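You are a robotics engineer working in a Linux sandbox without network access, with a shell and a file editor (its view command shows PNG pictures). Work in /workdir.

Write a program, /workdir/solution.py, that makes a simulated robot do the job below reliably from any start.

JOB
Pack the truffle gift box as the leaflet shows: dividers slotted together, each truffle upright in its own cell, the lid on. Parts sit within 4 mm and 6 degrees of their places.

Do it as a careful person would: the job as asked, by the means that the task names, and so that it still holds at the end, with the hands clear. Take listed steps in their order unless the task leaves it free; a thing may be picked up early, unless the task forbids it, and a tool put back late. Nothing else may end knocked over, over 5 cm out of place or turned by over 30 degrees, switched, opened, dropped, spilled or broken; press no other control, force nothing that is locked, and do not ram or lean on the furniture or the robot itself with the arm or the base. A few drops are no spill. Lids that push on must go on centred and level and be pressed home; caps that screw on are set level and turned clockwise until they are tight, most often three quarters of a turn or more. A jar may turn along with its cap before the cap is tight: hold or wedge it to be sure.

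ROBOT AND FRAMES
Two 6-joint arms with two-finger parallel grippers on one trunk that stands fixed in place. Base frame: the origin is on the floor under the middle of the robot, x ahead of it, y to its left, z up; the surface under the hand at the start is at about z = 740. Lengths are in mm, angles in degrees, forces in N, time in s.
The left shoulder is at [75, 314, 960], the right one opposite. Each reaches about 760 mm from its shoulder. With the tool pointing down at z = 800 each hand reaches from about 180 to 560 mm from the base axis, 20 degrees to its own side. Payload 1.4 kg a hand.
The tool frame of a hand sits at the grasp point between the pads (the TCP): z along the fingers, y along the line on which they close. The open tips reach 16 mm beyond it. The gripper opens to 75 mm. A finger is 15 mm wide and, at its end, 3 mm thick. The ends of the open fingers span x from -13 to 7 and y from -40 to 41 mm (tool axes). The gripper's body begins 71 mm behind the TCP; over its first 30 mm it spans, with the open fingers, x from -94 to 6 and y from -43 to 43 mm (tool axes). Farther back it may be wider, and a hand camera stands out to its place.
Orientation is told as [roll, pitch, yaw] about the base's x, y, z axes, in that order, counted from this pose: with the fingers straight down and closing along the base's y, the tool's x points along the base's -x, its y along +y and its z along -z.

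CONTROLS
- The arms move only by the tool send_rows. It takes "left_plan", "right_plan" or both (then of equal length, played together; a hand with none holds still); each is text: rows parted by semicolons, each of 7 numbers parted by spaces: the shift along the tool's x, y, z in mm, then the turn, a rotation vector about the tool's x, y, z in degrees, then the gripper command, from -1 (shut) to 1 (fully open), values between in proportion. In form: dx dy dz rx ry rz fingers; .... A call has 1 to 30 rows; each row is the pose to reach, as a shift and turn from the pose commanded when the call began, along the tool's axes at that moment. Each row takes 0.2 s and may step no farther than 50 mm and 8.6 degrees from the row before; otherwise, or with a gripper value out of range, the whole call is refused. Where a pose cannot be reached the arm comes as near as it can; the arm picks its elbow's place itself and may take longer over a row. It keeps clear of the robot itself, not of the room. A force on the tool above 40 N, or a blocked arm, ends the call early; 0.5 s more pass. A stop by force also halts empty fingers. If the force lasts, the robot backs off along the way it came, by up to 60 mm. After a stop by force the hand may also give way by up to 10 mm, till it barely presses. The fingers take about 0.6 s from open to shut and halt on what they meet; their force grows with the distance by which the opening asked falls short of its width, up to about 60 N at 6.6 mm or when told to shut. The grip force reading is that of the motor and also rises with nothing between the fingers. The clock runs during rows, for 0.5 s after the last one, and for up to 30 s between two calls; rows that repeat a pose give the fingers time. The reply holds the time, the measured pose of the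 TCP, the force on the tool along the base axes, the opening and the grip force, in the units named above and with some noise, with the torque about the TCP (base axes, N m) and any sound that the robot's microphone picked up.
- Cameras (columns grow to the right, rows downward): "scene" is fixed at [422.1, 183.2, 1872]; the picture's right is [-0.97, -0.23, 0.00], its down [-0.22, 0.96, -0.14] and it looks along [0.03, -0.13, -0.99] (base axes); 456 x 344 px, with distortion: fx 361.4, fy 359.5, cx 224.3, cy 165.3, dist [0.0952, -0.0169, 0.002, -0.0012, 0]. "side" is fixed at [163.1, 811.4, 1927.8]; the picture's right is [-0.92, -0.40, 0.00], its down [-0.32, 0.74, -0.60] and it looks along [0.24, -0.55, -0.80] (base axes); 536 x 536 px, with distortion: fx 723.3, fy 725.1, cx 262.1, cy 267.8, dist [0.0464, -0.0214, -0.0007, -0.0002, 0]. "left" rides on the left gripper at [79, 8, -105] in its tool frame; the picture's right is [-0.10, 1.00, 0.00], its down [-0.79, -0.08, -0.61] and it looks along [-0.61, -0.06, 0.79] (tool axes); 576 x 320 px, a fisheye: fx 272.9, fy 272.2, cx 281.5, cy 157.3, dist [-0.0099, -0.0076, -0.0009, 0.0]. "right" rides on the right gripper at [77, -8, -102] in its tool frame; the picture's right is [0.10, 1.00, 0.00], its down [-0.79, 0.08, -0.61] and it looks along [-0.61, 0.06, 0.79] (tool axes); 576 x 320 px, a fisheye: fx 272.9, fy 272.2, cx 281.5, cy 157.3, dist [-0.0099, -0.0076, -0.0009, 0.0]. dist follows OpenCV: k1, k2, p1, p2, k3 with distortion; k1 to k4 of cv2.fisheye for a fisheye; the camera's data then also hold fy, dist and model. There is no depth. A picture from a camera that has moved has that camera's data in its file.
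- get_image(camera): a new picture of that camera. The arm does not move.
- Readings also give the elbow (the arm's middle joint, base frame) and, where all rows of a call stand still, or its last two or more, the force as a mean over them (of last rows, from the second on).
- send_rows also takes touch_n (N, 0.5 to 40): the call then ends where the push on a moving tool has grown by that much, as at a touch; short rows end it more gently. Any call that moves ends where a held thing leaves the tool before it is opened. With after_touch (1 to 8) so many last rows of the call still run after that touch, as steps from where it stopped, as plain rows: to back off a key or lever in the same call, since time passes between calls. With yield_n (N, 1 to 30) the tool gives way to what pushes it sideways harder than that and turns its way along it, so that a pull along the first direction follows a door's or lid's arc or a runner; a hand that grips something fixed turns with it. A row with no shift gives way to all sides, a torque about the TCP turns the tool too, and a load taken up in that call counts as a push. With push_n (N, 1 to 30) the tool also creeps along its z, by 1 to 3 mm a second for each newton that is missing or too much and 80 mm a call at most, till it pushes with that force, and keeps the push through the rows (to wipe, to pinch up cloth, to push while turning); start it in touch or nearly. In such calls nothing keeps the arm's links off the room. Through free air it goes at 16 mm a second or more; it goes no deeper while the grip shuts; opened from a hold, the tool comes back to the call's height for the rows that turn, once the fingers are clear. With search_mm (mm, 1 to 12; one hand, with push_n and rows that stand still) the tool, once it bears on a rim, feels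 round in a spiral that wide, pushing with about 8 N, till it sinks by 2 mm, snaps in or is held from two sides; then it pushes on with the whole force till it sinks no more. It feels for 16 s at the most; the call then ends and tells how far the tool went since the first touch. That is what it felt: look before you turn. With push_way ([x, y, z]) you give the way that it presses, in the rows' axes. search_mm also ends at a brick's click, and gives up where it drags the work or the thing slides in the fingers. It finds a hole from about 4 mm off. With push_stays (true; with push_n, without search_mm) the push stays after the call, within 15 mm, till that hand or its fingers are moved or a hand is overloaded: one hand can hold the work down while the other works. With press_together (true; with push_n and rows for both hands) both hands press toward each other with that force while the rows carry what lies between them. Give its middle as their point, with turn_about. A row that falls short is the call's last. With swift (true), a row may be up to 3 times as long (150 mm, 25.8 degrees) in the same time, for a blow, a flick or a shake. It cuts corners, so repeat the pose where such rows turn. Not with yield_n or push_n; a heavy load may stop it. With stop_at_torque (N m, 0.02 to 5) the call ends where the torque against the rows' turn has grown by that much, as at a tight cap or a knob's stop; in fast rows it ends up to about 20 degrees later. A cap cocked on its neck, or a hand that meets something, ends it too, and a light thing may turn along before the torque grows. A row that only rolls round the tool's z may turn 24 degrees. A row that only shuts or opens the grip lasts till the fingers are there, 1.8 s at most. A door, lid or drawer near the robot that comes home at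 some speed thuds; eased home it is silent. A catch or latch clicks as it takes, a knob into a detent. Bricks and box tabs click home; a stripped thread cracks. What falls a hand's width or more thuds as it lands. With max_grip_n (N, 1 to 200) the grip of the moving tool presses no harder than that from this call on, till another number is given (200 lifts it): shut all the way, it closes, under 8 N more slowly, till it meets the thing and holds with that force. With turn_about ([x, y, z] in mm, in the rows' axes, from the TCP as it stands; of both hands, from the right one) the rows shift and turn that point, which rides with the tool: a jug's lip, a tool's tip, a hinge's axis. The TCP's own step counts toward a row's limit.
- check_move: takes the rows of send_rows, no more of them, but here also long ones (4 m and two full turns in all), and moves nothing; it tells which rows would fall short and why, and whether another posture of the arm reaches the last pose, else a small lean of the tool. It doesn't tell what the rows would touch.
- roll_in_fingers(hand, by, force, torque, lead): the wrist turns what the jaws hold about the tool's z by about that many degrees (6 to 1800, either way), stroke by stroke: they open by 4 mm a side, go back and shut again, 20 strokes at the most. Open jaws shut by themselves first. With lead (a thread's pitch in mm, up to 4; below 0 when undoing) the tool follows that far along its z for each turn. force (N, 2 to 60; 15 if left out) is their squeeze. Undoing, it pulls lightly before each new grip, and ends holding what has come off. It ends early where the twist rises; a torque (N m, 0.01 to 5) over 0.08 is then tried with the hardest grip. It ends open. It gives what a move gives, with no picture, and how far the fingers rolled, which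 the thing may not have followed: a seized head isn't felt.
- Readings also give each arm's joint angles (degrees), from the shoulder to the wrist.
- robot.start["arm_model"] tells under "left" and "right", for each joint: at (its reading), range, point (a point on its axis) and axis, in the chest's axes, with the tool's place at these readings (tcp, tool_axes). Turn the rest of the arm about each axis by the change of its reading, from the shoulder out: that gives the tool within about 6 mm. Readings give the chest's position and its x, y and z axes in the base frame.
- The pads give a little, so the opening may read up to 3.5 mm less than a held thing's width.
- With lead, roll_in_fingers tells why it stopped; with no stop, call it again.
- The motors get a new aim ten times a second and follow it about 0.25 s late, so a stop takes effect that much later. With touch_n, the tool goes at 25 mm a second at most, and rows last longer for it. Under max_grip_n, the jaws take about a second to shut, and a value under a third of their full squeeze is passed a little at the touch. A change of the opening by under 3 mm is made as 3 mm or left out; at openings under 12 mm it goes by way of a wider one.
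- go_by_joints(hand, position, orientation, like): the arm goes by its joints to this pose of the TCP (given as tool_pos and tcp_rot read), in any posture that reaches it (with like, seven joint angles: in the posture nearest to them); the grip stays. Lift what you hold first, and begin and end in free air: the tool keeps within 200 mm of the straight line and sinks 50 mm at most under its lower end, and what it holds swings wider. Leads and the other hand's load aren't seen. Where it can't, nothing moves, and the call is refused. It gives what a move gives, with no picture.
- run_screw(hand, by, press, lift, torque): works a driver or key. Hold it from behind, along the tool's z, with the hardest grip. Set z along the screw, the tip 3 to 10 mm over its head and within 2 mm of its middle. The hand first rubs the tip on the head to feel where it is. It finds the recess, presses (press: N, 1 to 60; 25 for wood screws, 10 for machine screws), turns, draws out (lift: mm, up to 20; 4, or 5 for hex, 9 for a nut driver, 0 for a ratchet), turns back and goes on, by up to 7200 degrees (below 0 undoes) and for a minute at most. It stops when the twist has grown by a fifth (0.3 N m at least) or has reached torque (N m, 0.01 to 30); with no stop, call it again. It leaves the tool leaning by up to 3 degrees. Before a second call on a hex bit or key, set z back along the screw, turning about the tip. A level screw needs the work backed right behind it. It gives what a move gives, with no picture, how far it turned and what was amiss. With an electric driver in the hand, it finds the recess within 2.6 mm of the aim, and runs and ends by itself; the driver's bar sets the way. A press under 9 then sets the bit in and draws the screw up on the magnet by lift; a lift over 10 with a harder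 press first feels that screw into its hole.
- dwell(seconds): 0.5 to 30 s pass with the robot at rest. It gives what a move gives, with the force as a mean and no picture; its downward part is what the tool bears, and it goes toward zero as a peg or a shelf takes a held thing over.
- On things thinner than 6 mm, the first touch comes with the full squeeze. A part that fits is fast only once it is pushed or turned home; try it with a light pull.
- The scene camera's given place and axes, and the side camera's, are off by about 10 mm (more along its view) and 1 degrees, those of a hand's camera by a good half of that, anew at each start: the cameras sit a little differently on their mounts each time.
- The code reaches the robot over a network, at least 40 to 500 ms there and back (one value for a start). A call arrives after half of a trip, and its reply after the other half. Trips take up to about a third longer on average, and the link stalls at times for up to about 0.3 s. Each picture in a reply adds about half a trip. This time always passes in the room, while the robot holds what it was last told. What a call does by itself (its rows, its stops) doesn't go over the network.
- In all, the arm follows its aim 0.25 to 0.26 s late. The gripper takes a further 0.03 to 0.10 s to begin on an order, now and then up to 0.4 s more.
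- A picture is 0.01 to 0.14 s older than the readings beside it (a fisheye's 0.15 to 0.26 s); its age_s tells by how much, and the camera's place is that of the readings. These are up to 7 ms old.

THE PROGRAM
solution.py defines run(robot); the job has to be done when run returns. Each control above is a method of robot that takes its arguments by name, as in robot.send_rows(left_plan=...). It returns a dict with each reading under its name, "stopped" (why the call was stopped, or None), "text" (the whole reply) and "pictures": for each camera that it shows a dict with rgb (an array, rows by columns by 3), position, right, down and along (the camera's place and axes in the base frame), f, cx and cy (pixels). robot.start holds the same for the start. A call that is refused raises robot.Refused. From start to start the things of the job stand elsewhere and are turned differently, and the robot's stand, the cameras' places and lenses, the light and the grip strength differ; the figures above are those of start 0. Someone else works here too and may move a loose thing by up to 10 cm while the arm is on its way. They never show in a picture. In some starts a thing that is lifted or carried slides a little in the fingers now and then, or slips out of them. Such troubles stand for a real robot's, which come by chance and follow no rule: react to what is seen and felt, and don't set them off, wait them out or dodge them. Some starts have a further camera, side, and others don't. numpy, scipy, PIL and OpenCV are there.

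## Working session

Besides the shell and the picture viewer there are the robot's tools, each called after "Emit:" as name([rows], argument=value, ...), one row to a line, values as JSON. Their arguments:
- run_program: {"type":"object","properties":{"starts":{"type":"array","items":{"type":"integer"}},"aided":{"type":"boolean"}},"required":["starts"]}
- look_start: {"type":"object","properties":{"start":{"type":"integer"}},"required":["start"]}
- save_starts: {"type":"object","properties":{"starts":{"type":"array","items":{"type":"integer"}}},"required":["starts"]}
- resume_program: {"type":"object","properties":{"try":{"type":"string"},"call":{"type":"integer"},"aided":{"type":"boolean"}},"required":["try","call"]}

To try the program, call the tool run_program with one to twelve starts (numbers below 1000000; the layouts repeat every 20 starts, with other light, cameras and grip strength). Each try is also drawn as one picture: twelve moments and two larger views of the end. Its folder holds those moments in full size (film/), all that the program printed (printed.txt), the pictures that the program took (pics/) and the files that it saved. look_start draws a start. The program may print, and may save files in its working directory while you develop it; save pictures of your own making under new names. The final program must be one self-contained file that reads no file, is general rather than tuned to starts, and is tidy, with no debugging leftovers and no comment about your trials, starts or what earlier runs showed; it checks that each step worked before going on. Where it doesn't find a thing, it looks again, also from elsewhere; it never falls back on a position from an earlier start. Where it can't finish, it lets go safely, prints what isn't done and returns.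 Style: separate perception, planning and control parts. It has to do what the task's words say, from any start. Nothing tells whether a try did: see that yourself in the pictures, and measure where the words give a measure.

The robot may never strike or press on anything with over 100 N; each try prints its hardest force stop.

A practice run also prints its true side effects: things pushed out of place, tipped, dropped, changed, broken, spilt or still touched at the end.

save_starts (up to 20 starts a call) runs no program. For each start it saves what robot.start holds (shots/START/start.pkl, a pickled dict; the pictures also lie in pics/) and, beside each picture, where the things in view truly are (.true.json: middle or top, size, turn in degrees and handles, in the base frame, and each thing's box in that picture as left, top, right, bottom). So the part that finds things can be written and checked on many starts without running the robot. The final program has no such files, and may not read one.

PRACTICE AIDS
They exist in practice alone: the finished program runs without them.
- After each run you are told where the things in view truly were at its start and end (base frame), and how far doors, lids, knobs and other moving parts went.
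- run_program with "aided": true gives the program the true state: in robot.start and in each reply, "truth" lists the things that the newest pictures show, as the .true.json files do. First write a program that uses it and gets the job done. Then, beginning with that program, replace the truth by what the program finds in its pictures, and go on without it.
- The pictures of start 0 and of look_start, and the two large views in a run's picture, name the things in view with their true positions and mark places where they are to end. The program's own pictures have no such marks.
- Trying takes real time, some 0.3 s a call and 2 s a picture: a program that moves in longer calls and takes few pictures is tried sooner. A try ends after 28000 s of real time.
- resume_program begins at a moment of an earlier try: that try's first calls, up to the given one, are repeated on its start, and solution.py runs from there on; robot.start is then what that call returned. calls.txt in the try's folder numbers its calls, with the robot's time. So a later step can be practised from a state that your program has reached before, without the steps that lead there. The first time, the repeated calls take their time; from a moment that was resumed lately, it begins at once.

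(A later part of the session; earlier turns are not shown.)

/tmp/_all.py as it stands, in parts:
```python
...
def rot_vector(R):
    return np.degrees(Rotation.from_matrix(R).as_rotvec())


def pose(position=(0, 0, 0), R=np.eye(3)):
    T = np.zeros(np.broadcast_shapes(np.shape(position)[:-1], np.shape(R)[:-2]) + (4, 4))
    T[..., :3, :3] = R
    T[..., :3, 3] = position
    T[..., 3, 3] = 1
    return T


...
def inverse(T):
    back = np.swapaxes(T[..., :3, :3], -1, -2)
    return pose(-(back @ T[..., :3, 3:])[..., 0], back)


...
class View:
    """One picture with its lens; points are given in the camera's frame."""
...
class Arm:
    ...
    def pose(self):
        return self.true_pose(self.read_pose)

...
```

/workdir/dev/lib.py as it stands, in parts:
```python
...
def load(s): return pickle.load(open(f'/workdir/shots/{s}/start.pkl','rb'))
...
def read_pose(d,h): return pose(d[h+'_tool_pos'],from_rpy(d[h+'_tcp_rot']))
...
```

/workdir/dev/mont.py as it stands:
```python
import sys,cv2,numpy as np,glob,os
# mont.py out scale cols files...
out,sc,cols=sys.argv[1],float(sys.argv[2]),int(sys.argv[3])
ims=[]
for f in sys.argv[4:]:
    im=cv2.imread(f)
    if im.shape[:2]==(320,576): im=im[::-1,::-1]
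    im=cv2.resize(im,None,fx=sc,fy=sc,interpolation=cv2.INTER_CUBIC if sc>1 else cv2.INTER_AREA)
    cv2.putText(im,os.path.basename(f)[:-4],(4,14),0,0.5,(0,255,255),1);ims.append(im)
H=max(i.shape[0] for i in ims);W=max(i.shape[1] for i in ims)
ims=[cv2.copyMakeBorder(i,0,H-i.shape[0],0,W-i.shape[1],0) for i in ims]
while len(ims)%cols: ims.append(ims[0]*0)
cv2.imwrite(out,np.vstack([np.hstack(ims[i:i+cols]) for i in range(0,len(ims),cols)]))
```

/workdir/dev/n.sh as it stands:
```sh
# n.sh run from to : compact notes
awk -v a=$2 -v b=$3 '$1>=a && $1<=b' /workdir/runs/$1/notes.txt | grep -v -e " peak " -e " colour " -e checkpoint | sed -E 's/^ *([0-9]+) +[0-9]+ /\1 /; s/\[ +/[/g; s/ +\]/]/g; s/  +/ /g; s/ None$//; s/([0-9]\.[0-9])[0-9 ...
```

View /tmp/a.png

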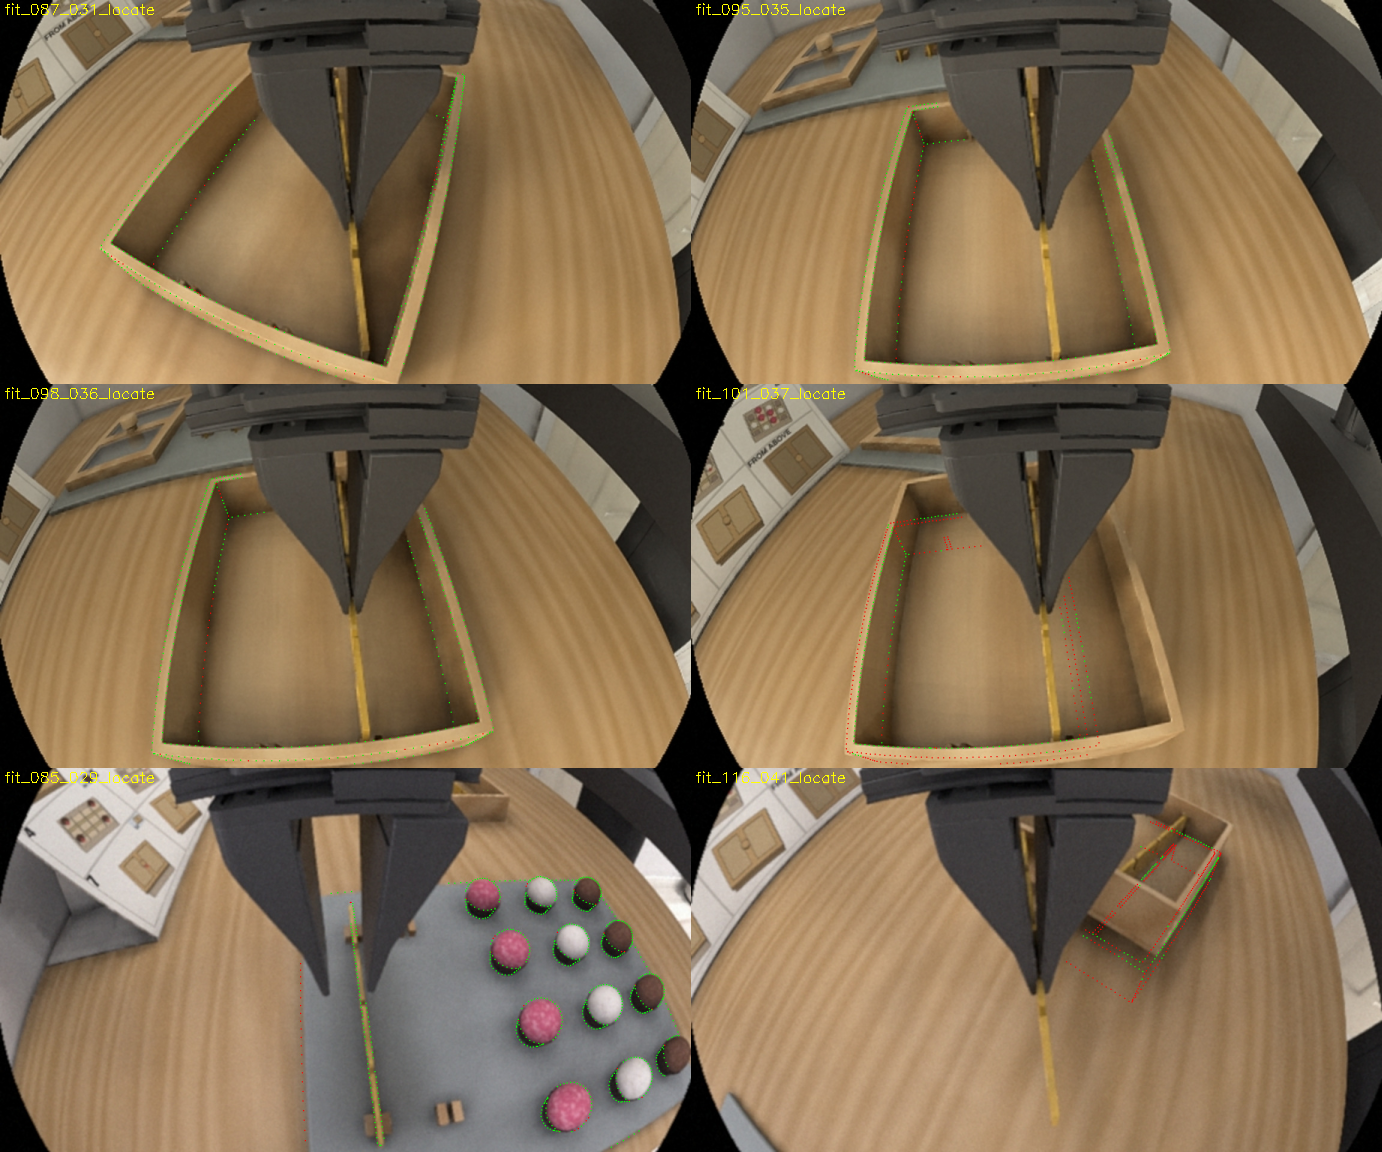

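```bash
cd /workdir; sh dev/n.sh 025_start112 296 316; echo; sh dev/n.sh 025_start105 248 251;  sh dev/n.sh 025_start105 269 269; sh dev/n.sh 025_start105 276 280 | grep move; echo; sh dev/n.sh 025_start107 228 231; sh dev/n.sh 025_start107 302 304; echo; sh dev/n.sh 025_start111 274 283
```

```text
296 move left [384.6 377.4 805.2] [0.7 -0.2 -0.6 -0.1 0.3 -0.5] [2.5 0.3 -0.5] 45.70
297 locate left left tray 0.8 [-0.1 -0.6 -0.1 0. -0.0 -0.1]
297 fit coconut 0.9 [-0.0 0.1 0. 0.]
298 move left [383.4 375.4 776.4] [-0.2 -1.8 0.5 -0.2 -0.0 -0.2] [-0.1 1.1 2.8] 45.70
299 locate left left tray 0.8 [-0.0 -0.1 0.0 0.1 -0.0 -0.0]
299 fit coconut 0.9 [-0.0 0.0 -0. -0.]
299 reach [0.0 -1.8 0.9 -0.2 -0.1 -0.3]
300 move left [383.9 376.0 775.3] [0.3 -0.3 -0.9 -0.1 -0.0 0.0] [-0.3 0.2 -0.3] 27.40
301 move left [384.4 377.6 834.3] [0.8 1.2 -1.9 -0.1 -0.0 0.2] [1.9 -0.6 -2.2] 27.40
302 move left [450.8 -6.1 821.1] [1.7 0.5 -0.6 -0.3 0.0 -0.1] [-3. 4.1 -0.5] 27.40
303 locate left box 0.7 [-1.7 1.1 0.6 -1.5 -0.4 0.3]
303 in_hand 0.9 [-0.2 -0.0 1.5 -0. 0. -0.] [0.6 0.1 0.5 0.0 0.0 0.0]
304 move left [451.6 -3.2 797.8] [0.2 1.1 1.5 0.0 0.0 -0.0] [-0.2 0.1 1.6] 27.40
305 move left [450.8 -3.5 796.5] [-0.5 0.8 0.2 0.1 0.2 -0.] [-3. 2.5 -0.4] 27.40
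306 locate left box 0.8 [0.7 -0.8 0.0 -0.0 -0.0 0.1]
306 offset [0.4 1.4 24.2 0.0 0.3 -0.0] [(410, 17, 759, -87, 0)] [(454, 0, 785, -102, 0)]
307 move left [450.5 -4.1 796.1] [0.0 1.0 -0.0 -0.0 0.4 -0.0] [-0.8 1.7 1.7] 27.40
308 move left [450.9 -5.3 796.2] [0.4 -0.1 0.0 0.0 0.0 0.1] [-1.3 1.8 1.2] 27.40
309 move left [451.9 -6.0 776.4] [1.4 -0.8 0.2 -0.0 -0.0 0.1] [0.1 1.3 1.1] 27.40
310 move left [450.1 -5.1 774.4] [0.6 -0.5 -1.7 0.0 0.1 0.1] [-1. 1.5 -0.2] 27.40
311 move left [450.7 -5.1 774.0] [1.2 -0.5 -2.1 -0. -0.2 0.1] [2.3 -1. 0.6] 32.00
312 move left [450.2 -4.8 818.3] [0.7 -0.2 -2.8 0.0 -0.1 0.0] [-0.7 -0.1 -2.1] 32.00
313 locate left box 0.4 [-0.0 -0.1 -0.3 -1.1 0.3 -0.2]
313 fit coconut 0.7 [0.8 0.9 0. 0.]
313 placed [0.8 0.9] 0.7 [(410, 17, 759, -87, 0)] [(454, 0, 760, -101, 0)]
313 step place a coconut
314 move left [385.2 433.5 805.6] [-0.9 -1.4 -0.2 -0.4 -0.1 0.5] [-4. -1. 0.4] 34.90
315 locate left left tray 0.3 [-9.5 -14.3 1.1 2.4 0.5 -0.1]
315 TROUBLE place a coconut lost sight of the left tray
316 move left [279.8 309.5 867.8] [-0.1 -0.4 -2.1 0.1 -0.3 -0.6] [-0.5 0.4 -0.7] 35.30

248 locate left box 0.8 [0.6 -0.8 0.0 0.6 -0.1 -0.0]
248 fit carob 0.9 [0.0 -0.0 0. -0.]
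249 move left [357.0 83.7 786.0] [-2.3 4.6 13.4 2.0 0.3 -0.7] [-4.2 -3.9 31.4] 32.20
250 locate left box 0.8 [-4.7 -3.1 0.1 7.5 -0.5 -1.1]
250 fit carob 0.9 [-0.0 0.1 0. 0.]
250 reach [1.1 0.2 20.6 1.5 -0.7 -0.8]
251 move left [360.4 81.5 799.9] [4.5 -2.2 27.1 1.4 -1.7 -1.4] [-2.6 -2.4 15.9] 32.0 stopped in row 2 (left hand): the force on the tool passed its limit at 55 N (the rea
251 TROUBLE place a carob the left arm was stopped: stopped in row 2 (left hand): the force on the tool passed its limit at 55 N (the readings are from after the stop); t
269 move left [360.4 81.9 799.5] [3.8 -2.1 26.7 1.2 -1.7 -1.3] [-2. -1.8 16.3] 33.0 stopped in row 2 (left hand): the force on the tool passed its limit at 52 N (the read
269 TROUBLE place a carob the left arm was stopped: stopped in row 2 (left hand): the force on the tool passed its limit at 52 N (the readings are from after the stop); t
276 move left [359.2 78.8 774.9] [-0.7 -1.4 2.1 -0.3 0.0 -0.2] [-0.5 0.2 1.5] 31.60
278 move left [359.6 79. 773.4] [0.8 -0.9 0.7 -0.3 0.0 -0.1] [0. 0.8 3.] 31.50
280 move left [359.6 79.3 773.8] [0.4 -0.1 0.3 -0. -0.1 -0.0] [2.1 -2.5 2.3] 27.10

228 locate left box 0.8 [0.9 -1.2 -0.2 1.1 0.0 -0.0]
228 fit carob 0.9 [-0.1 0.4 0. -0.]
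229 move left [444.3 80.5 788.2] [0.8 2.8 15.5 1.7 -0.8 -0.0] [-4.1 -1.9 26.6] 32.70
230 locate left box 0.8 [-2.3 0.6 0.3 3.4 0.2 -0.4]
230 fit carob 0.8 [0.7 0.0 0. 0.]
230 reach [-0.0 0.4 18.9 1.9 -1.2 -0.4]
231 move left [444.7 81.1 793.2] [0.4 0.8 20.6 2.3 -1.1 -1.2] [-1.4 -2.3 14.1] 32.7 stopped in row 3 (left hand): the force on the tool passed its limit at 48 N (the read
231 TROUBLE place a carob the left arm was stopped: stopped in row 3 (left hand): the force on the tool passed its limit at 48 N (the readings are from after the stop); t
302 move left [364.2 82.8 785.8] [-2.3 5.5 13.2 2.3 0.2 -0.8] [-6.5 -3.4 32.1] 31.90
303 locate left box 0.8 [-5.1 -2.1 0.3 7.5 -0.5 -0.9]
303 fit carob 0.9 [-0.1 -0.0 0. -0.]
303 reach [0.4 1.2 20.8 1.6 -0.7 -1.2]
304 move left [367.6 80.7 799.7] [3.8 -1.3 27.1 1.5 -1.5 -1.4] [-2.6 -0.7 16.6] 31.9 stopped in row 2 (left hand): the force on the tool passed its limit at 56 N (the rea
304 TROUBLE place a carob the left arm was stopped: stopped in row 2 (left hand): the force on the tool passed its limit at 56 N (the readings are from after the stop); t

274 move left [410.9 -45.0 805.9] [0.9 0.7 3. 0.2 -0.3 -0.0] [0.4 -0.5 1.] 32.80
275 locate left box 0.8 [-0.9 0.7 0.0 1.3 -0.2 -0.2]
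275 fit coconut 0.9 [-0.0 0.0 0. 0.]
276 move left [409.3 -45.1 782.0] [-1.5 -0.3 9.2 -0.5 0.3 -0.2] [-3.1 3.1 16.1] 32.80
277 locate left box 0.8 [0.2 -1.5 -0.0 2.2 -0.0 0.1]
277 fit coconut 0.9 [-0.2 0.3 0. 0.]
277 reach [0.2 -0.3 11.3 -0.5 -0.4 -0.1]
278 move left [408.1 -44.9 780.7] [-1.5 -0.1 7.8 -0.3 1.0 0.1] [-1.6 5.2 29.3] 32.80
279 locate left box 0.8 [-0.1 -1.0 -0.1 3.4 -0.4 -0.1]
279 fit coconut 0.9 [-0.0 0.1 0. 0.]
279 reach [0.3 -0.1 11.0 -0.9 -0.6 0.3]
280 move left [405.4 -43.2 777.9] [-3.1 1.3 5.0 0.1 1.4 0.4] [-0.7 5.8 38.1] 32.80
281 locate left box 0.8 [-1.7 -2.5 -0. 6.2 -0.6 -0.5]
281 fit coconut 0.9 [-0.1 -0.0 0. 0.]
281 reach [0.4 -0.0 11.1 -0.9 -0.4 0.4]
281 TROUBLE place a coconut can't get at the coconut
282 move left [285.6 309.2 843.2] [5.6 -0.8 -26.5 0.5 -2.8 -0.7] [2.7 0.2 -1.3] 32.80
282 TROUBLE place a coconut the left arm doesn't get there
283 move left [278.8 309.7 870.8] [-1.1 -0.2 0.8 0.3 0.0 0.1] [0.9 -0.3 -2.4] 32.80
```

```bash
cd /workdir; sh dev/n.sh 025_start109 88 128 | grep -v "fit truffle"; python - <<'EOF'
import pickle
log=pickle.load(open('/workdir/runs/025_start106/log.pkl','rb'))
for e in log:
    if e['n'] in (110,116,118): print(e['n'],[(t['name'][:5],t['centre'],t['yaw'],t['tilt']) for t in e['truth'] if 'long' in t['name'] or 'box' in t['name']])
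print(log[5]['truth'][0])
EOF
```

```text
88 move left [587. 356.5 787.7] [0.8 -0.2 -1.0 0.0 0.1 0.0] [9.3 0.8 -1.4] 1.60
89 move left [588.3 357.1 836.5] [2.1 0.3 2.9 0.0 -0.3 0.0] [-8. -0.2 -1.6] 1.60
90 move left [377.8 27.7 832.2] [-1.5 -0.4 -1.3 0.1 0.2 -0.3] [-4.1 3.2 0.] 1.60
91 locate left box 0.7 [-1.1 0.9 0.1 0.5 -0.1 -0.5]
91 card 0.2 43.2 66.06
92 move left [379.5 30.1 773.8] [-0.5 0.7 7.4 0.1 -0.2 0.0] [2.6 -3.4 15.9] 1.60
93 locate left box 0.8 [-0.1 0.0 0.0 1.0 0.0 -0.6]
93 level [-0.0 -0.0 -1.7 -0.8 0.3 -0.] [(391, 25, 756, -62, 0)]
94 move left [379.6 31.8 800.9] [-0.3 2.2 -4.1 0.5 -0.0 0.1] [0.5 -0.5 -1.9] 1.60
95 locate left box 0.8 [0.1 0.5 0.0 -1.0 0.0 -0.1]
96 move left [391.1 32.3 803.0] [1.0 0.2 -0.0 -0.0 0.1 0.4] [3.1 -2.8 -1.] 1.60
97 locate left box 0.8 [0.7 -1.0 -0.5 0.5 0.1 0.3]
97 offset [-0.5 2.2 0.4 -0.4 0.1 0.9] [(412, 27, 759, -86, 0)] [(394, 26, 784, -86, 1)]
98 move left [387.3 31.7 802.9] [-0.6 0.2 -0.2 0.0 0.1 0.4] [3.5 -3. -1.7] 1.60
99 locate left box 0.7 [0.2 0.0 -0.0 -0.2 -0.0 0.0]
99 offset [-0.7 -1.9 -0.0 -0.1 0.0 0.0] [(412, 27, 759, -86, 0)] [(389, 26, 783, -86, 0)]
100 move left [389.2 30.8 804.2] [-0.6 -0.0 1.2 0.0 0.1 0.6] [-3.4 3. 0.3] 1.60
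101 locate left box 0.8 [-0.5 0.3 0.0 0.5 -0.0 -0.1]
101 offset [0.6 -0.2 1.9 0.1 -0.0 0.0] [(412, 27, 759, -86, 0)] [(391, 25, 785, -86, 0)]
102 move left [389.4 30.5 788.2] [-0.4 -0.3 2.5 0.0 0.2 0.3] [-0.1 0.3 1.7] 1.60
103 move left [389.7 31.5 774.6] [-0.1 0.6 5.9 0.1 0.2 0.3] [-2.5 1.4 9.3] 1.60
104 locate left box 0.8 [-0.4 0.5 0.1 1.3 -0.0 0.0]
104 offset [0.5 -0.2 0.8 -0.0 -0.0 -0.4] [(412, 27, 759, -86, 0)] [(391, 25, 756, -87, 0)]
105 move left [390.3 30.9 771.2] [0.4 0.0 2.7 -0.2 -0.1 0.3] [-2. 0. 2.3] 16.40
106 move left [391.2 31.1 817.5] [1.3 0.2 -0.9 -0.2 -0.1 0.2] [4.1 -2.9 -1.1] 16.40
106 step place a short divider
107 move left [280.3 310.2 872.5] [0.3 0.2 2.5 0.1 0.1 -0.2] [1.5 0.7 -0.5] 16.40
108 move right [487.2 -239.2 870.0] [0.7 -3.1 0.1 0.0 -0.2 0.2] [-4.5 -0.7 -0.6] 75.00
109 locate right right tray 0.9 [0.9 21.3 0.6 2.7 -0.1 -0.6]
110 move right [451.9 -270.8 867.6] [-2.4 0.2 -2.5 -0.3 0.5 -0.3] [4.2 0.7 0.6] 75.00
111 locate right right tray 0.9 [0.4 -2.8 -0.4 1.0 0.3 0.4]
112 move right [494.6 -321.0 871.1] [1.5 -0.3 1.2 0.0 -0.4 0.0] [-4. 1.4 -0.1] 75.00
113 locate right right tray 0.9 [0.6 1.1 0.0 0.6 0.3 -0.3]
113 bar 0.6 [-64.8 0.4 8.] 90.0 112.50
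113 fit short divider 0.8 [1.1 -0.4 0.1 -1.5]
113 bar 0.6 [-99.8 0.4 8.] 90.0 115.00
113 fit short divider 0.8 [-0.0 -0.9 0.0 1.7]
113 bar 0.5 [-134.8 0.4 8.] 90.0 114.75
113 fit short divider 0.9 [-0.0 -0.8 0.4 2.3]
113 survey [('sho', 516, -264), ('sho', 481, -264), ('sho', 446, -264)]
114 move right [444.6 -267.7 821.6] [-1.5 -1.6 -0.3 -0.0 0.6 -0.2] [3.6 -0.1 -0.9] 14.30
115 locate right right tray 0.9 [-0.5 0.5 0.0 -2.2 0. 0.4]
115 fit short divider 1.0 [-0.1 0.0 -0.0 -0.1]
116 move right [446.5 -267.6 792.3] [1.0 -1.8 1.6 0.0 -0.0 0.0] [-0.5 0.2 1.8] 14.30
117 locate right right tray 0.8 [-0.1 1.6 -0.0 1.1 0.2 -0.2]
117 fit short divider 0.9 [0.3 0.0 -0.1 1.5]
118 move right [445.3 -263.6 777.5] [0.0 0.1 0.8 0.2 -0.2 0.4] [-0.4 -0.2 1.7] 14.30
119 move right [445.0 -263.2 776.4] [-0.2 0.4 -0.7 0.0 0.0 0.0] [0.2 -0.6 -0.4] 1.60
120 move right [445.2 -262.4 786.1] [-0.0 1.3 -2.9 0.0 -0.0 0.1] [1.8 -0.6 -2.2] 1.60
121 move right [445.8 -262.8 833.0] [0.5 0.8 -1.1 0.0 0.1 0.1] [2.2 -1. -1.3] 1.60
122 move right [409.1 11.2 833.5] [-1.2 4.1 -0.8 0.2 -0.3 0.0] [-3.9 -2.9 -0.5] 1.60
123 locate right box 0.7 [-30.2 -0.3 0.6 0.0 -0.1 0.2]
123 card 7.0 6.0 57.83
124 move right [409.4 35.3 795.8] [0.9 -2.0 6.3 -0.5 -0.4 -0.4] [-2. -2.3 10.] 1.60
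125 locate right box 0.7 [-2.7 -1.4 0.2 0.4 0.1 -0.6]
125 level [0. -0. 0.1 0.9 0.4 0.] [(416, 22, 779, -133, 2)]
126 move right [408.9 35.2 801.3] [0.5 -1.9 -3.1 -0.7 0.0 -0.3] [4.2 3.6 -0.7] 1.60
127 locate right box 0.7 [-2.6 -0.7 0.2 -1.9 0.0 -0.3]
128 move right [406.0 41.7 801.4] [-0.5 0.2 -0.9 0.1 0.2 0.2] [3.6 3.1 -1.5] 1.60
110 [('gift ', [409.0, 9.0, 759.0], -87.0, 0), ('long ', [388.0, 8.0, 756.0], -88.0, 0), ('long ', [566.0, 347.0, 759.0], -92.0, 0)]
116 [('gift ', [391.0, -110.0, 774.0], -109.0, 10), ('long ', [372.0, -102.0, 771.0], -109.0, 10), ('long ', [417.0, 34.0, 805.0], -62.0, 5)]
118 [('gift ', [404.0, -103.0, 759.0], -115.0, 0), ('long ', [385.0, -95.0, 756.0], -115.0, 0), ('long ', [303.0, 292.0, 835.0], 2.0, 4)]
{'name': 'gift box', 'centre': [566.0, -10.0, 759.0], 'size': [177.0, 135.0, 39.0], 'yaw': -113.0, 'tilt': 0, 'foot_top_z': [740.0, 779.0]}
```

```bash
cd /workdir; cat > dev/t23.py <<'EOF'
exec(open('dev/lib.py').read())
run=sys.argv[1]; a,b=int(sys.argv[2]),int(sys.argv[3])
log=pickle.load(open(f'runs/{run}/log.pkl','rb'))
for e in log:
    if a<=e['n']<=b and e['cam'] in ('left','right'):
        st=e['state'][e['cam']]
        print(e['n'],e.get('look',{}).get('shape'),'read',np.array(e['read'][e['cam']+'_tool_pos']).round(),'pose',st['pose'][:3,3].round(1),'drift',st['drift'].round(1),'lean',rot_vector(st['lean']).round(1),'off',st['offsets'][3:].round(1))
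EOF
python dev/t23.py 025_start106 26 125; sed -n 112,119p runs/025_start106/calls.txt | cut -c1-200
```

```text
30 BOX read [342.  63. 844.] pose [342.2  63.3 850.4] drift [0.  0.  6.7] lean [-3.7 -2.5 -0. ] off [0. 0. 0.]
32 BOX read [365.  49. 848.] pose [364.9  48.7 851.7] drift [0.  0.  3.9] lean [-3.7 -1.7  0. ] off [0. 0. 0.]
34 BOX read [430.  68. 830.] pose [430.8  69.1 831.2] drift [-9.6 12.7  1.7] lean [0. 0. 0.] off [-3.6 -1.1  0.2]
36 BOX read [363. -12. 827.] pose [361.9 -14.1 828.5] drift [-10.3  12.4   1.8] lean [0. 0. 0.] off [-3.8 -0.8  1.8]
39 BOX read [370. -24. 851.] pose [370.4 -23.5 851.1] drift [0. 0. 0.] lean [0. 0. 0.] off [0. 0. 0.]
41 BOX read [355.  36. 831.] pose [355.4  35.8 830.3] drift [-1.9  8.4 -0. ] lean [0. 0. 0.] off [ 1.  -2.5  0.5]
43 BOX read [429. -47. 828.] pose [428.5 -46.6 827.5] drift [-2.6  7.9 -0.7] lean [0. 0. 0.] off [ 0.8 -2.1  1.9]
46 TRAY read [500. 373. 872.] pose [505.6 385.1 871.9] drift [-10.   13.3   1. ] lean [0. 0. 0.] off [-3.8 -0.8  2.3]
48 TRAY read [458. 335. 864.] pose [464.7 345.9 867.5] drift [-10.   13.3   4.5] lean [-0.7 -0.3  0. ] off [-3.8 -0.8  2.3]
50 TRAY read [499. 285. 867.] pose [506.6 295.  870.5] drift [-10.   13.3   4.1] lean [-0.5 -0.6 -0. ] off [-3.8 -0.8  2.3]
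52 TRAY read [654. 340. 834.] pose [657.9 351.3 842.2] drift [-10.   13.3   4. ] lean [-0.4 -0.5 -0. ] off [-3.8 -0.8  2.3]
54 TRAY read [663. 345. 796.] pose [666.  355.9 800.5] drift [-10.   13.3  -0.3] lean [-1.7  0.3  0. ] off [-3.8 -0.8  2.3]
59 TRAY read [523. 346. 810.] pose [527.3 357.3 810. ] drift [-10.   13.3   0.9] lean [-1.9  0.1  0. ] off [-3.8 -0.8  2.3]
61 TRAY read [532. 370. 824.] pose [535.6 382.2 824.5] drift [-10.   13.3   1.4] lean [-1.3 -0.   0. ] off [-3.8 -0.8  2.3]
63 TRAY read [529. 369. 793.] pose [533.2 380.4 794.6] drift [-10.   13.3   2.2] lean [-1.3  0.   0. ] off [-3.8 -0.8  2.3]
70 BOX read [380.  28. 836.] pose [378.4  27.6 833.5] drift [-10.   13.3   1. ] lean [0. 0. 0.] off [-3.8 -0.8  2.3]
72 BOX read [382.  39. 775.] pose [380.1  39.1 772. ] drift [-10.   13.3   0.3] lean [-0.1 -0.1  0. ] off [-3.8 -0.8  2.3]
74 BOX read [381.  41. 804.] pose [379.5  40.9 800.8] drift [-10.   13.3   0.3] lean [-0.1 -0.1  0. ] off [-3.8 -0.8  2.3]
76 BOX read [393.  40. 803.] pose [391.   40.6 799.9] drift [-10.   13.3  -0.5] lean [-0.1 -0.3 -0. ] off [-3.8 -0.8  2.3]
78 BOX read [392.  40. 803.] pose [390.7  40.7 799.4] drift [-10.   13.3  -0.6] lean [ 0.  -0.2 -0. ] off [-3.8 -0.8  2.3]
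81 BOX read [393.  40. 775.] pose [391.1  40.5 771.9] drift [-10.   13.3  -0.2] lean [-0.  -0.2 -0. ] off [-3.8 -0.8  2.3]
85 TRAY read [567. 359. 823.] pose [571.1 370.9 824.5] drift [-10.   13.3   2.5] lean [-1.2 -0.1  0. ] off [-3.8 -0.8  2.3]
87 TRAY read [563. 361. 784.] pose [566.7 373.  795.4] drift [-10.   13.3  12.7] lean [-1.2 -2.5 -0. ] off [-3.8 -0.8  2.3]
96 None read [277. 301. 868.] pose [282.8 309.8 869.2] drift [-10.   13.3   4.6] lean [-1.  -0.3 -0. ] off [-3.8 -0.8  2.3]
100 BOX read [350.  66. 848.] pose [350.2  65.8 850.2] drift [-10.   13.3  -0.2] lean [-0.  -0.2 -0. ] off [-3.8 -0.8  2.3]
102 TRAY read [360. 382. 864.] pose [365.6 394.6 867.9] drift [-10.   13.3   4.6] lean [-1.  -0.3 -0. ] off [-3.8 -0.8  2.3]
104 TRAY read [325. 329. 866.] pose [331.6 340.  869.9] drift [-10.   13.3   4.5] lean [-0.9 -0.5 -0. ] off [-3.8 -0.8  2.3]
106 TRAY read [368. 284. 868.] pose [375.8 293.3 871.8] drift [-10.   13.3   4.1] lean [-0.8 -0.7 -0. ] off [-3.8 -0.8  2.3]
108 TRAY read [566. 361. 819.] pose [570.  372.9 822.5] drift [-10.   13.3   4. ] lean [-0.5 -0.6 -0. ] off [-3.8 -0.8  2.3]
110 TRAY read [570. 366. 790.] pose [574.3 378.2 794.1] drift [-10.   13.3   4.7] lean [-1.2 -0.8 -0. ] off [-3.8 -0.8  2.3]
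116 BOX read [423.  48. 837.] pose [422.3  48.8 835.1] drift [-10.   13.3   1.9] lean [-0.2  0.2  0. ] off [-3.8 -0.8  2.3]
118 None read [277. 295. 852.] pose [283.  303.7 850.7] drift [-10.   13.3   1.9] lean [-0.2  0.2  0. ] off [-3.8 -0.8  2.3]
122 BOX read [ 356. -149.  851.] pose [ 354.2 -148.8  849.6] drift [-1.8  8.  -0.9] lean [0. 0. 0.] off [ 0.9 -2.3  0.7]
124 BOX read [ 363. -177.  827.] pose [ 359.8 -177.2  827.5] drift [-1.8  8.   0.9] lean [ 0.3 -0.3  0. ] off [ 0.9 -2.3  0.7]
112 191.6 s send_rows
113 192.9 s send_rows
114 194.4 s send_rows
115 197.8 s send_rows
116 198.0 s get_image
117 202.2 s send_rows
118 202.4 s get_image
119 204.1 s send_rows
```

```bash
cd /workdir; python dev/mont.py /tmp/a.png 0.6 2 runs/025_start109/fit_091*locate* runs/025_start109/fit_104*locate* runs/025_start109/fit_123*locate* runs/025_start112/fit_306*locate* runs/025_start112/fit_313*locate* runs/025_start105/fit_250*locate*; sh dev/n.sh 025_start109 64 86 | grep -v "fit "
```

```text
64 move left [544.6 354.8 777.4] [0.0 -0.2 0.5 0.0 -0.1 -0.3] [-0.7 0.1 1.8] 13.60
65 move left [544.5 354.0 776.1] [0.0 -0.9 -1.2 -0.1 0.3 -0.1] [-3.5 1.1 -0.3] 1.90
66 move left [544.2 355. 785.1] [-0.2 0.0 -4.2 -0.1 0.4 -0.0] [-1.2 -0.2 -1.] 1.90
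67 move left [545.7 354.5 830.4] [1.2 -0.4 -3.9 -0.1 0.3 -0.0] [3.4 0.1 -1.5] 1.90
68 move left [419.0 58.4 836.9] [-0.3 -2.8 2.6 -0.5 -0.1 -0.1] [-4.6 2.8 0.2] 1.90
69 locate left box 0.6 [20.0 1.0 -0.3 -0.6 1.6 -0.2]
69 card -0.5 48.0 64.30
70 move left [421.1 43.0 785.9] [-1.0 2.3 18.4 0.2 0.0 0.1] [0. -1.4 29.4] 1.60
71 locate left box 0.9 [7.0 -3.1 -0.2 6.3 -2.1 -0.3]
71 level [-0.5 0.2 -18.6 0.6 1.7 0.0] [(434, 39, 773, -62, 12)]
72 move left [421.6 42.9 820.7] [-0.2 1.4 -1.7 0.3 -0.0 0.4] [-1.1 -0.5 -1.9] 1.60
73 locate left box 0.9 [8.4 -0.4 -0.3 -0.2 -1.5 0.3]
74 move left [430.5 36.0 820.2] [-1.1 0.3 -0.1 -0.3 0.1 0.1] [3.4 -2.3 -0.9] 1.60
75 locate left box 0.9 [1.9 -1.2 -0.2 -0.6 -0.0 0.3]
75 offset [-1.9 -0.4 -0.5 -0.7 -0.4 0.3] [(412, 26, 759, -86, 0)] [(433, 32, 801, -86, 12)]
76 move left [431.3 35.4 807.2] [-0.3 -0.2 3.0 -0.5 -0.0 0.0] [1.1 0.6 1.2] 1.60
77 move left [431.5 35.7 791.3] [-0.1 0.0 4.1 -0.5 -0.0 0.0] [1.8 -2.9 3.9] 1.60
78 locate left box 0.9 [-0.3 0.3 0.1 0.8 -0.0 -0.0]
78 offset [-0.1 0.4 0.2 -0.3 -0.6 0.1] [(412, 26, 759, -86, 0)] [(433, 32, 774, -86, 12)]
79 move left [431.6 35.4 790.1] [-0.0 -0.2 2.8 -0.2 0.2 0.0] [-1.5 1.1 1.1] 15.80
80 move left [431.9 35.2 836.3] [0.2 -0.4 -1.0 -0.0 0.4 -0.0] [-0.8 0.2 -1.8] 15.80
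80 step place a long divider
81 move left [584.6 351.7 826.1] [1.2 -0.9 4.3 -0.4 -0.6 0.2] [-9.3 -0.1 -0.6] 15.80
82 locate left left tray 0.9 [4.5 1.3 -0.0 -3.2 -0.2 0.4]
83 move left [589.3 354.3 791.5] [0.0 -0.7 0.4 -0.3 0.1 -0.1] [-5.2 -0.9 0.6] 15.80
84 locate left left tray 0.9 [-2.9 1.4 0.2 2.2 0.1 -0.2]
85 move left [584.2 356.4 773.5] [-2.1 -0.5 -3.7 -0.1 0.6 -0.2] [7.5 -0.2 -0.9] 15.80
86 move left [585.9 356.5 776.4] [-0.5 -0.4 -0.5 -0.1 -0.1 -0.] [-1.5 -0.9 -1.4] 15.80
```

View /tmp/a.png

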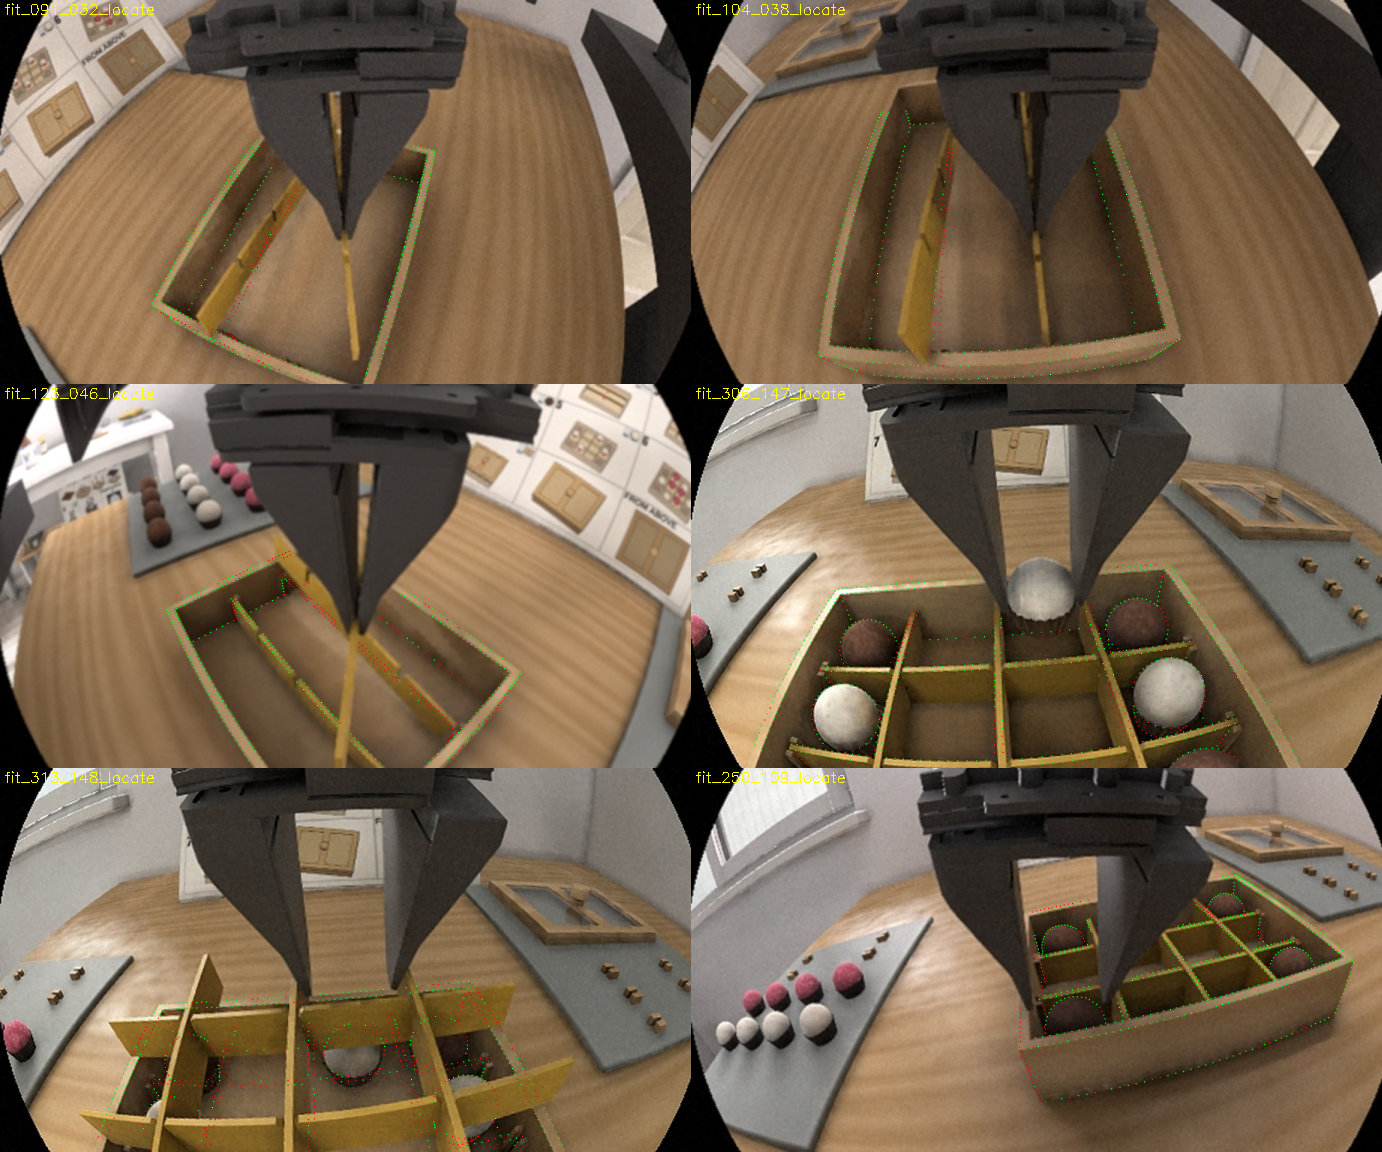

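```bash
cd /workdir; cat > /tmp/q.py <<'EOF'
exec(open('dev/lib.py').read())
log=pickle.load(open('runs/025_start106/log.pkl','rb'))
for e in log:
    if e['n'] in (110,116,118):
        v=View(e['pic']); r=e['read']; print(e['n'],'cam',v.pose[:3,3].round(1),e['pic'].get('age_s'),'read',r['left_tool_pos'],r['left_tcp_rot'],r['left_joint angles'],r['left_ft_force'],r['left_wrist_torque'],r['t'])
        print('   cam in tool',(inverse(read_pose(r,'left'))@v.pose)[:3,3].round(1),[ (t['centre'],t['foot_top_z'],t['size']) for t in e['truth'] if 'long' in t['name']])
print([t for t in log[20]['truth'] if 'carob' in t['name']][:1])
print([k for k in log[20]['read']])
EOF
python /tmp/q.py; ls runs/025_start106/film; ls runs/025_start106/pics | head -5
```

```text
110 cam [594.2 441.3 896. ] 0.181 read [570.2, 366.4, 790.3] [-4.5, 1.1, -96.0] [-2.0, 72.8, 0.0, 33.1, 78.5, 91.7, -97.8] [-4.1, -1.4, 0.6] [-0.01, 0.05, 0.02] 187.0
   cam in tool [  79.     7.8 -105.1] [([388.0, 8.0, 756.0], [745.0, 767.0], [166.0, 2.0, 22.0]), ([566.0, 347.0, 759.0], [748.0, 770.0], [166.0, 2.0, 22.0])]
116 cam [405.  112.1 950.9] 0.196 read [423.1, 47.7, 837.3] [-0.2, 6.7, -67.1] [38.6, 61.8, 0.0, 45.0, 79.2, 93.0, -28.3] [-6.5, 8.3, -0.3] [0.14, 0.03, 0.16] 197.8
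   cam in tool [  79.2    8.  -105.1] [([372.0, -102.0, 771.0], [746.0, 796.0], [166.0, 2.0, 22.0]), ([417.0, 34.0, 805.0], [787.0, 823.0], [166.0, 2.0, 22.0])]
118 cam [204.6 308.8 960.8] 0.195 read [277.2, 294.6, 852.0] [-1.9, 3.2, -2.5] [0.5, 8.7, 0.0, 126.6, 48.0, 88.2, -2.0] [2.4, 0.1, -1.5] [0.04, 0.04, 0.0] 202.2
   cam in tool [  79.1    7.5 -104.9] [([385.0, -95.0, 756.0], [745.0, 767.0], [166.0, 2.0, 22.0]), ([303.0, 292.0, 835.0], [821.0, 849.0], [166.0, 2.0, 22.0])]
[{'name': 'carob truffle', 'centre': [468.0, 437.0, 763.0], 'size': [30.0, 30.0, 30.0], 'yaw': -90.0, 'tilt': 0, 'foot_top_z': [748.0, 778.0]}]
['stopped', 't', 'left_tool_pos', 'left_tcp_rot', 'left_ft_force', 'left_mean force', 'left_wrist_torque', 'left_gripper_width', 'left_grip_force', 'left_joint angles', 'left_elbow', 'right_tool_pos', 'right_tcp_rot', 'right_ft_force', 'right_mean force', 'right_wrist_torque', 'right_gripper_width', 'right_grip_force', 'right_joint angles', 'right_elbow', "left joints allow a turn about the tool's z of", 'chest position', 'chest axes']
00_0s.png
01_31s.png
02_88s.png
03_129s.png
04_170s.png
05_241s.png
06_379s.png
07_514s.png
08_636s.png
09_742s.png
10_834s.png
11_895s.png
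000_left.json
000_left.png
000_right.json
000_right.png
000_scene.json
```

```bash
cd /workdir; sh dev/n.sh 025_start107 493 533 | grep -v -e "in_hand" | cut -c1-140; python dev/mont.py /tmp/a.png 0.6 2 runs/025_start107/fit_50[0-9]*in_hand* runs/025_start107/fit_522*
```

```text
493 move right [409.4 17.5 813.0] [0.2 0.0 -0.0 0.0 0.1 -0.3] [0. 0.8 2.] 22.80
494 move right [409.3 17.5 812.9] [0.1 0.0 -0.1 0.0 0.1 -0.3] [-0.1 0. 1.2] 22.80
495 move right [408.5 17.2 811.6] [-0.6 -0.2 -1.4 0. 0.0 0.1] [-2.3 -2.7 0.1] 22.80
496 locate left box 0.6 [-0.2 -0.1 -0.1 -0.0 0.0 -0.]
496 lid [0.7 -0.1 41.1 -0.0 0.2 179.9] [(412, 18, 759, -88, 0)] []
497 move right [408.7 18.1 812.1] [0.1 0.1 -1.3 -0.0 0.0 -0.0] [-1.5 -1.9 -1.6] 22.80
498 move right [408.9 18.5 812.6] [0.3 0.5 -0.8 0.0 -0.0 0.] [-1.4 -2.2 -1.2] 22.80
499 move right [408.7 18.6 812.8] [0.1 0.6 -0.6 0.0 0.0 0.] [-1.1 -0.7 -1.8] 22.80
500 move right [408.7 18.6 812.9] [0.1 0.6 -0.5 0.0 -0.0 0.] [0.6 -0.6 -1.4] 22.80
501 locate left box 0.7 [0.0 0.2 0.0 -0.0 0.0 -0.]
501 lid [-0.5 0.5 42.5 0.2 -0.0 179.9] [(412, 18, 759, -88, 0)] []
502 move right [409.1 17.8 801.0] [0.4 -0.4 4.3 0.0 -0.1 0.] [-0.9 -0.6 4.9] 22.80
503 locate left box 0.6 [-0.2 -0.1 -0.0 -0.0 0.0 -0.0]
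503 lid [-0.4 0.7 31.4 -0.3 -0.1 -179.9] [(412, 18, 759, -88, 0)] []
504 move right [409.2 17.2 798.6] [0.5 -1.0 11.9 -0.3 -0.4 -0.0] [-4.3 -2.2 20.] 22.80
505 move right [409.7 17.5 801.2] [1.0 -0.7 3.5 -0.2 -0.5 -0.0] [-4.2 -3.3 1.6] 22.80
506 move right [409.5 18.0 801.7] [0.8 -0.2 4.0 -0.1 -0.5 0.0] [-0.4 0.1 0.1] 47.90
507 move right [409.2 18.5 866.5] [0.5 0.2 -1.1 -0.3 -0.4 0.1] [-0.2 0.4 -1.8] 47.90
508 locate left box 0.8 [12.3 -0.5 -0.0 -3.6 1.3 -0.2]
508 lid [-8.2 1.5 22.9 -3.9 1.5 179.1] [(413, 18, 759, -88, 0)] []
508 TROUBLE put the lid on the lid didn't stay on
509 move left [282.0 309.1 869.6] [2.0 -0.9 -0.4 -0.3 -0.5 -0.1] [1.5 0.4 -0.3] 74.90
510 move right [280.3 -311.4 872.3] [0.3 -1.4 2.2 -0.3 -0.2 -0.2] [2.8 -0.3 -0.2] 47.90
513 move right [353.5 -33.2 851.8] [-1.2 -0.8 1.8 0.1 -0.0 -0.3] [1.8 0.9 0.9] 74.90
514 locate right lid 0.9 [-3.1 0.9 -0.3 1.4 -0.3 -0.2]
515 move right [414.7 19.3 846.6] [1.5 1.2 2.6 0.2 -0.2 0.7] [-4.9 -4.5 -0.2] 47.90
516 locate right lid 0.8 [-0.8 0.3 -0.0 -0.2 -0.0 0.2]
517 move right [411.6 17.9 827.2] [-1.2 0.6 -1.7 -0.3 0.4 0.0] [2.7 1.2 0.9] 47.90
518 move right [411.6 17.3 808.4] [-1.2 0.0 -0.5 -0.1 0.2 0.0] [4.8 4.7 -0.4] 47.90
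519 locate right lid 0.8 [0.5 -0.2 0.1 -0.6 -0.0 0.2]
519 knob [-0.5 1.3 -1.2 0.5 0.2 -0.0] 180.00
520 move right [411.7 18.1 809.1] [-0.5 0.8 0.4 0.2 -0.0 0.0] [5.9 5.5 -0.3] 22.80
521 move right [412.0 17.4 879.6] [-0.2 0.1 0.9 0.5 -0.4 0.] [-4.7 -4.5 -0.9] 22.80
522 move right [278.8 -310.4 870.6] [-1.1 -0.4 0.5 -0.3 0.0 -0.1] [3.2 -0.2 -0.6] 22.80
523 move left [362.9 -241.1 843.7] [21.7 137.3 -0.5 20.8 8. 21.0] [-3.9 30.3 6.5] 73.30
523 TROUBLE put the lid on the left arm doesn't get there
524 move left [309.1 280.3 812.8] [29.2 -29.6 -57.4 -6.4 -0.4 -3.7] [-2.7 -0.4 1.] 74.90
524 TROUBLE put the lid on the left arm doesn't get there
525 move left [281.3 309.0 869.0] [1.3 -1. -1. -0.7 -0.4 -0.4] [2.7 -0.6 -0.4] 74.90
530 move left [362.5 -246.6 846.] [14.9 128.9 0.0 17.4 7.1 18.6] [1.8 -6.2 -0.7] 71.8 stopped in row 19 (left hand): the force on the tool p
530 TROUBLE put the lid on the left arm was stopped: stopped in row 19 (left hand): the force on the tool passed its limit at 45 N (the read
531 move left [285.3 307.5 866.3] [5.3 -2.4 -3.7 -0.5 -0.5 -0.1] [-1.2 -0.1 -0.6] 74.90
533 move right [290.2 -350.3 871.8] [10.3 -40.3 1.5 -11.8 -2.6 -3.0] [-2.5 -1.3 -2.1] 23.20
533 TROUBLE put the lid on the right arm doesn't get there[ WARN:0@0.034] global loadsave.cpp:275 findDecoder imread_('runs/025_start107/fit_522*'): can't open/read file: check file path/integrity
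Traceback (most recent call last):
  File "/workdir/dev/mont.py", line 7, in <module>
    if im.shape[:2]==(320,576): im=im[::-1,::-1]
       ^^^^^^^^
AttributeError: 'NoneType' object has no attribute 'shape'
```

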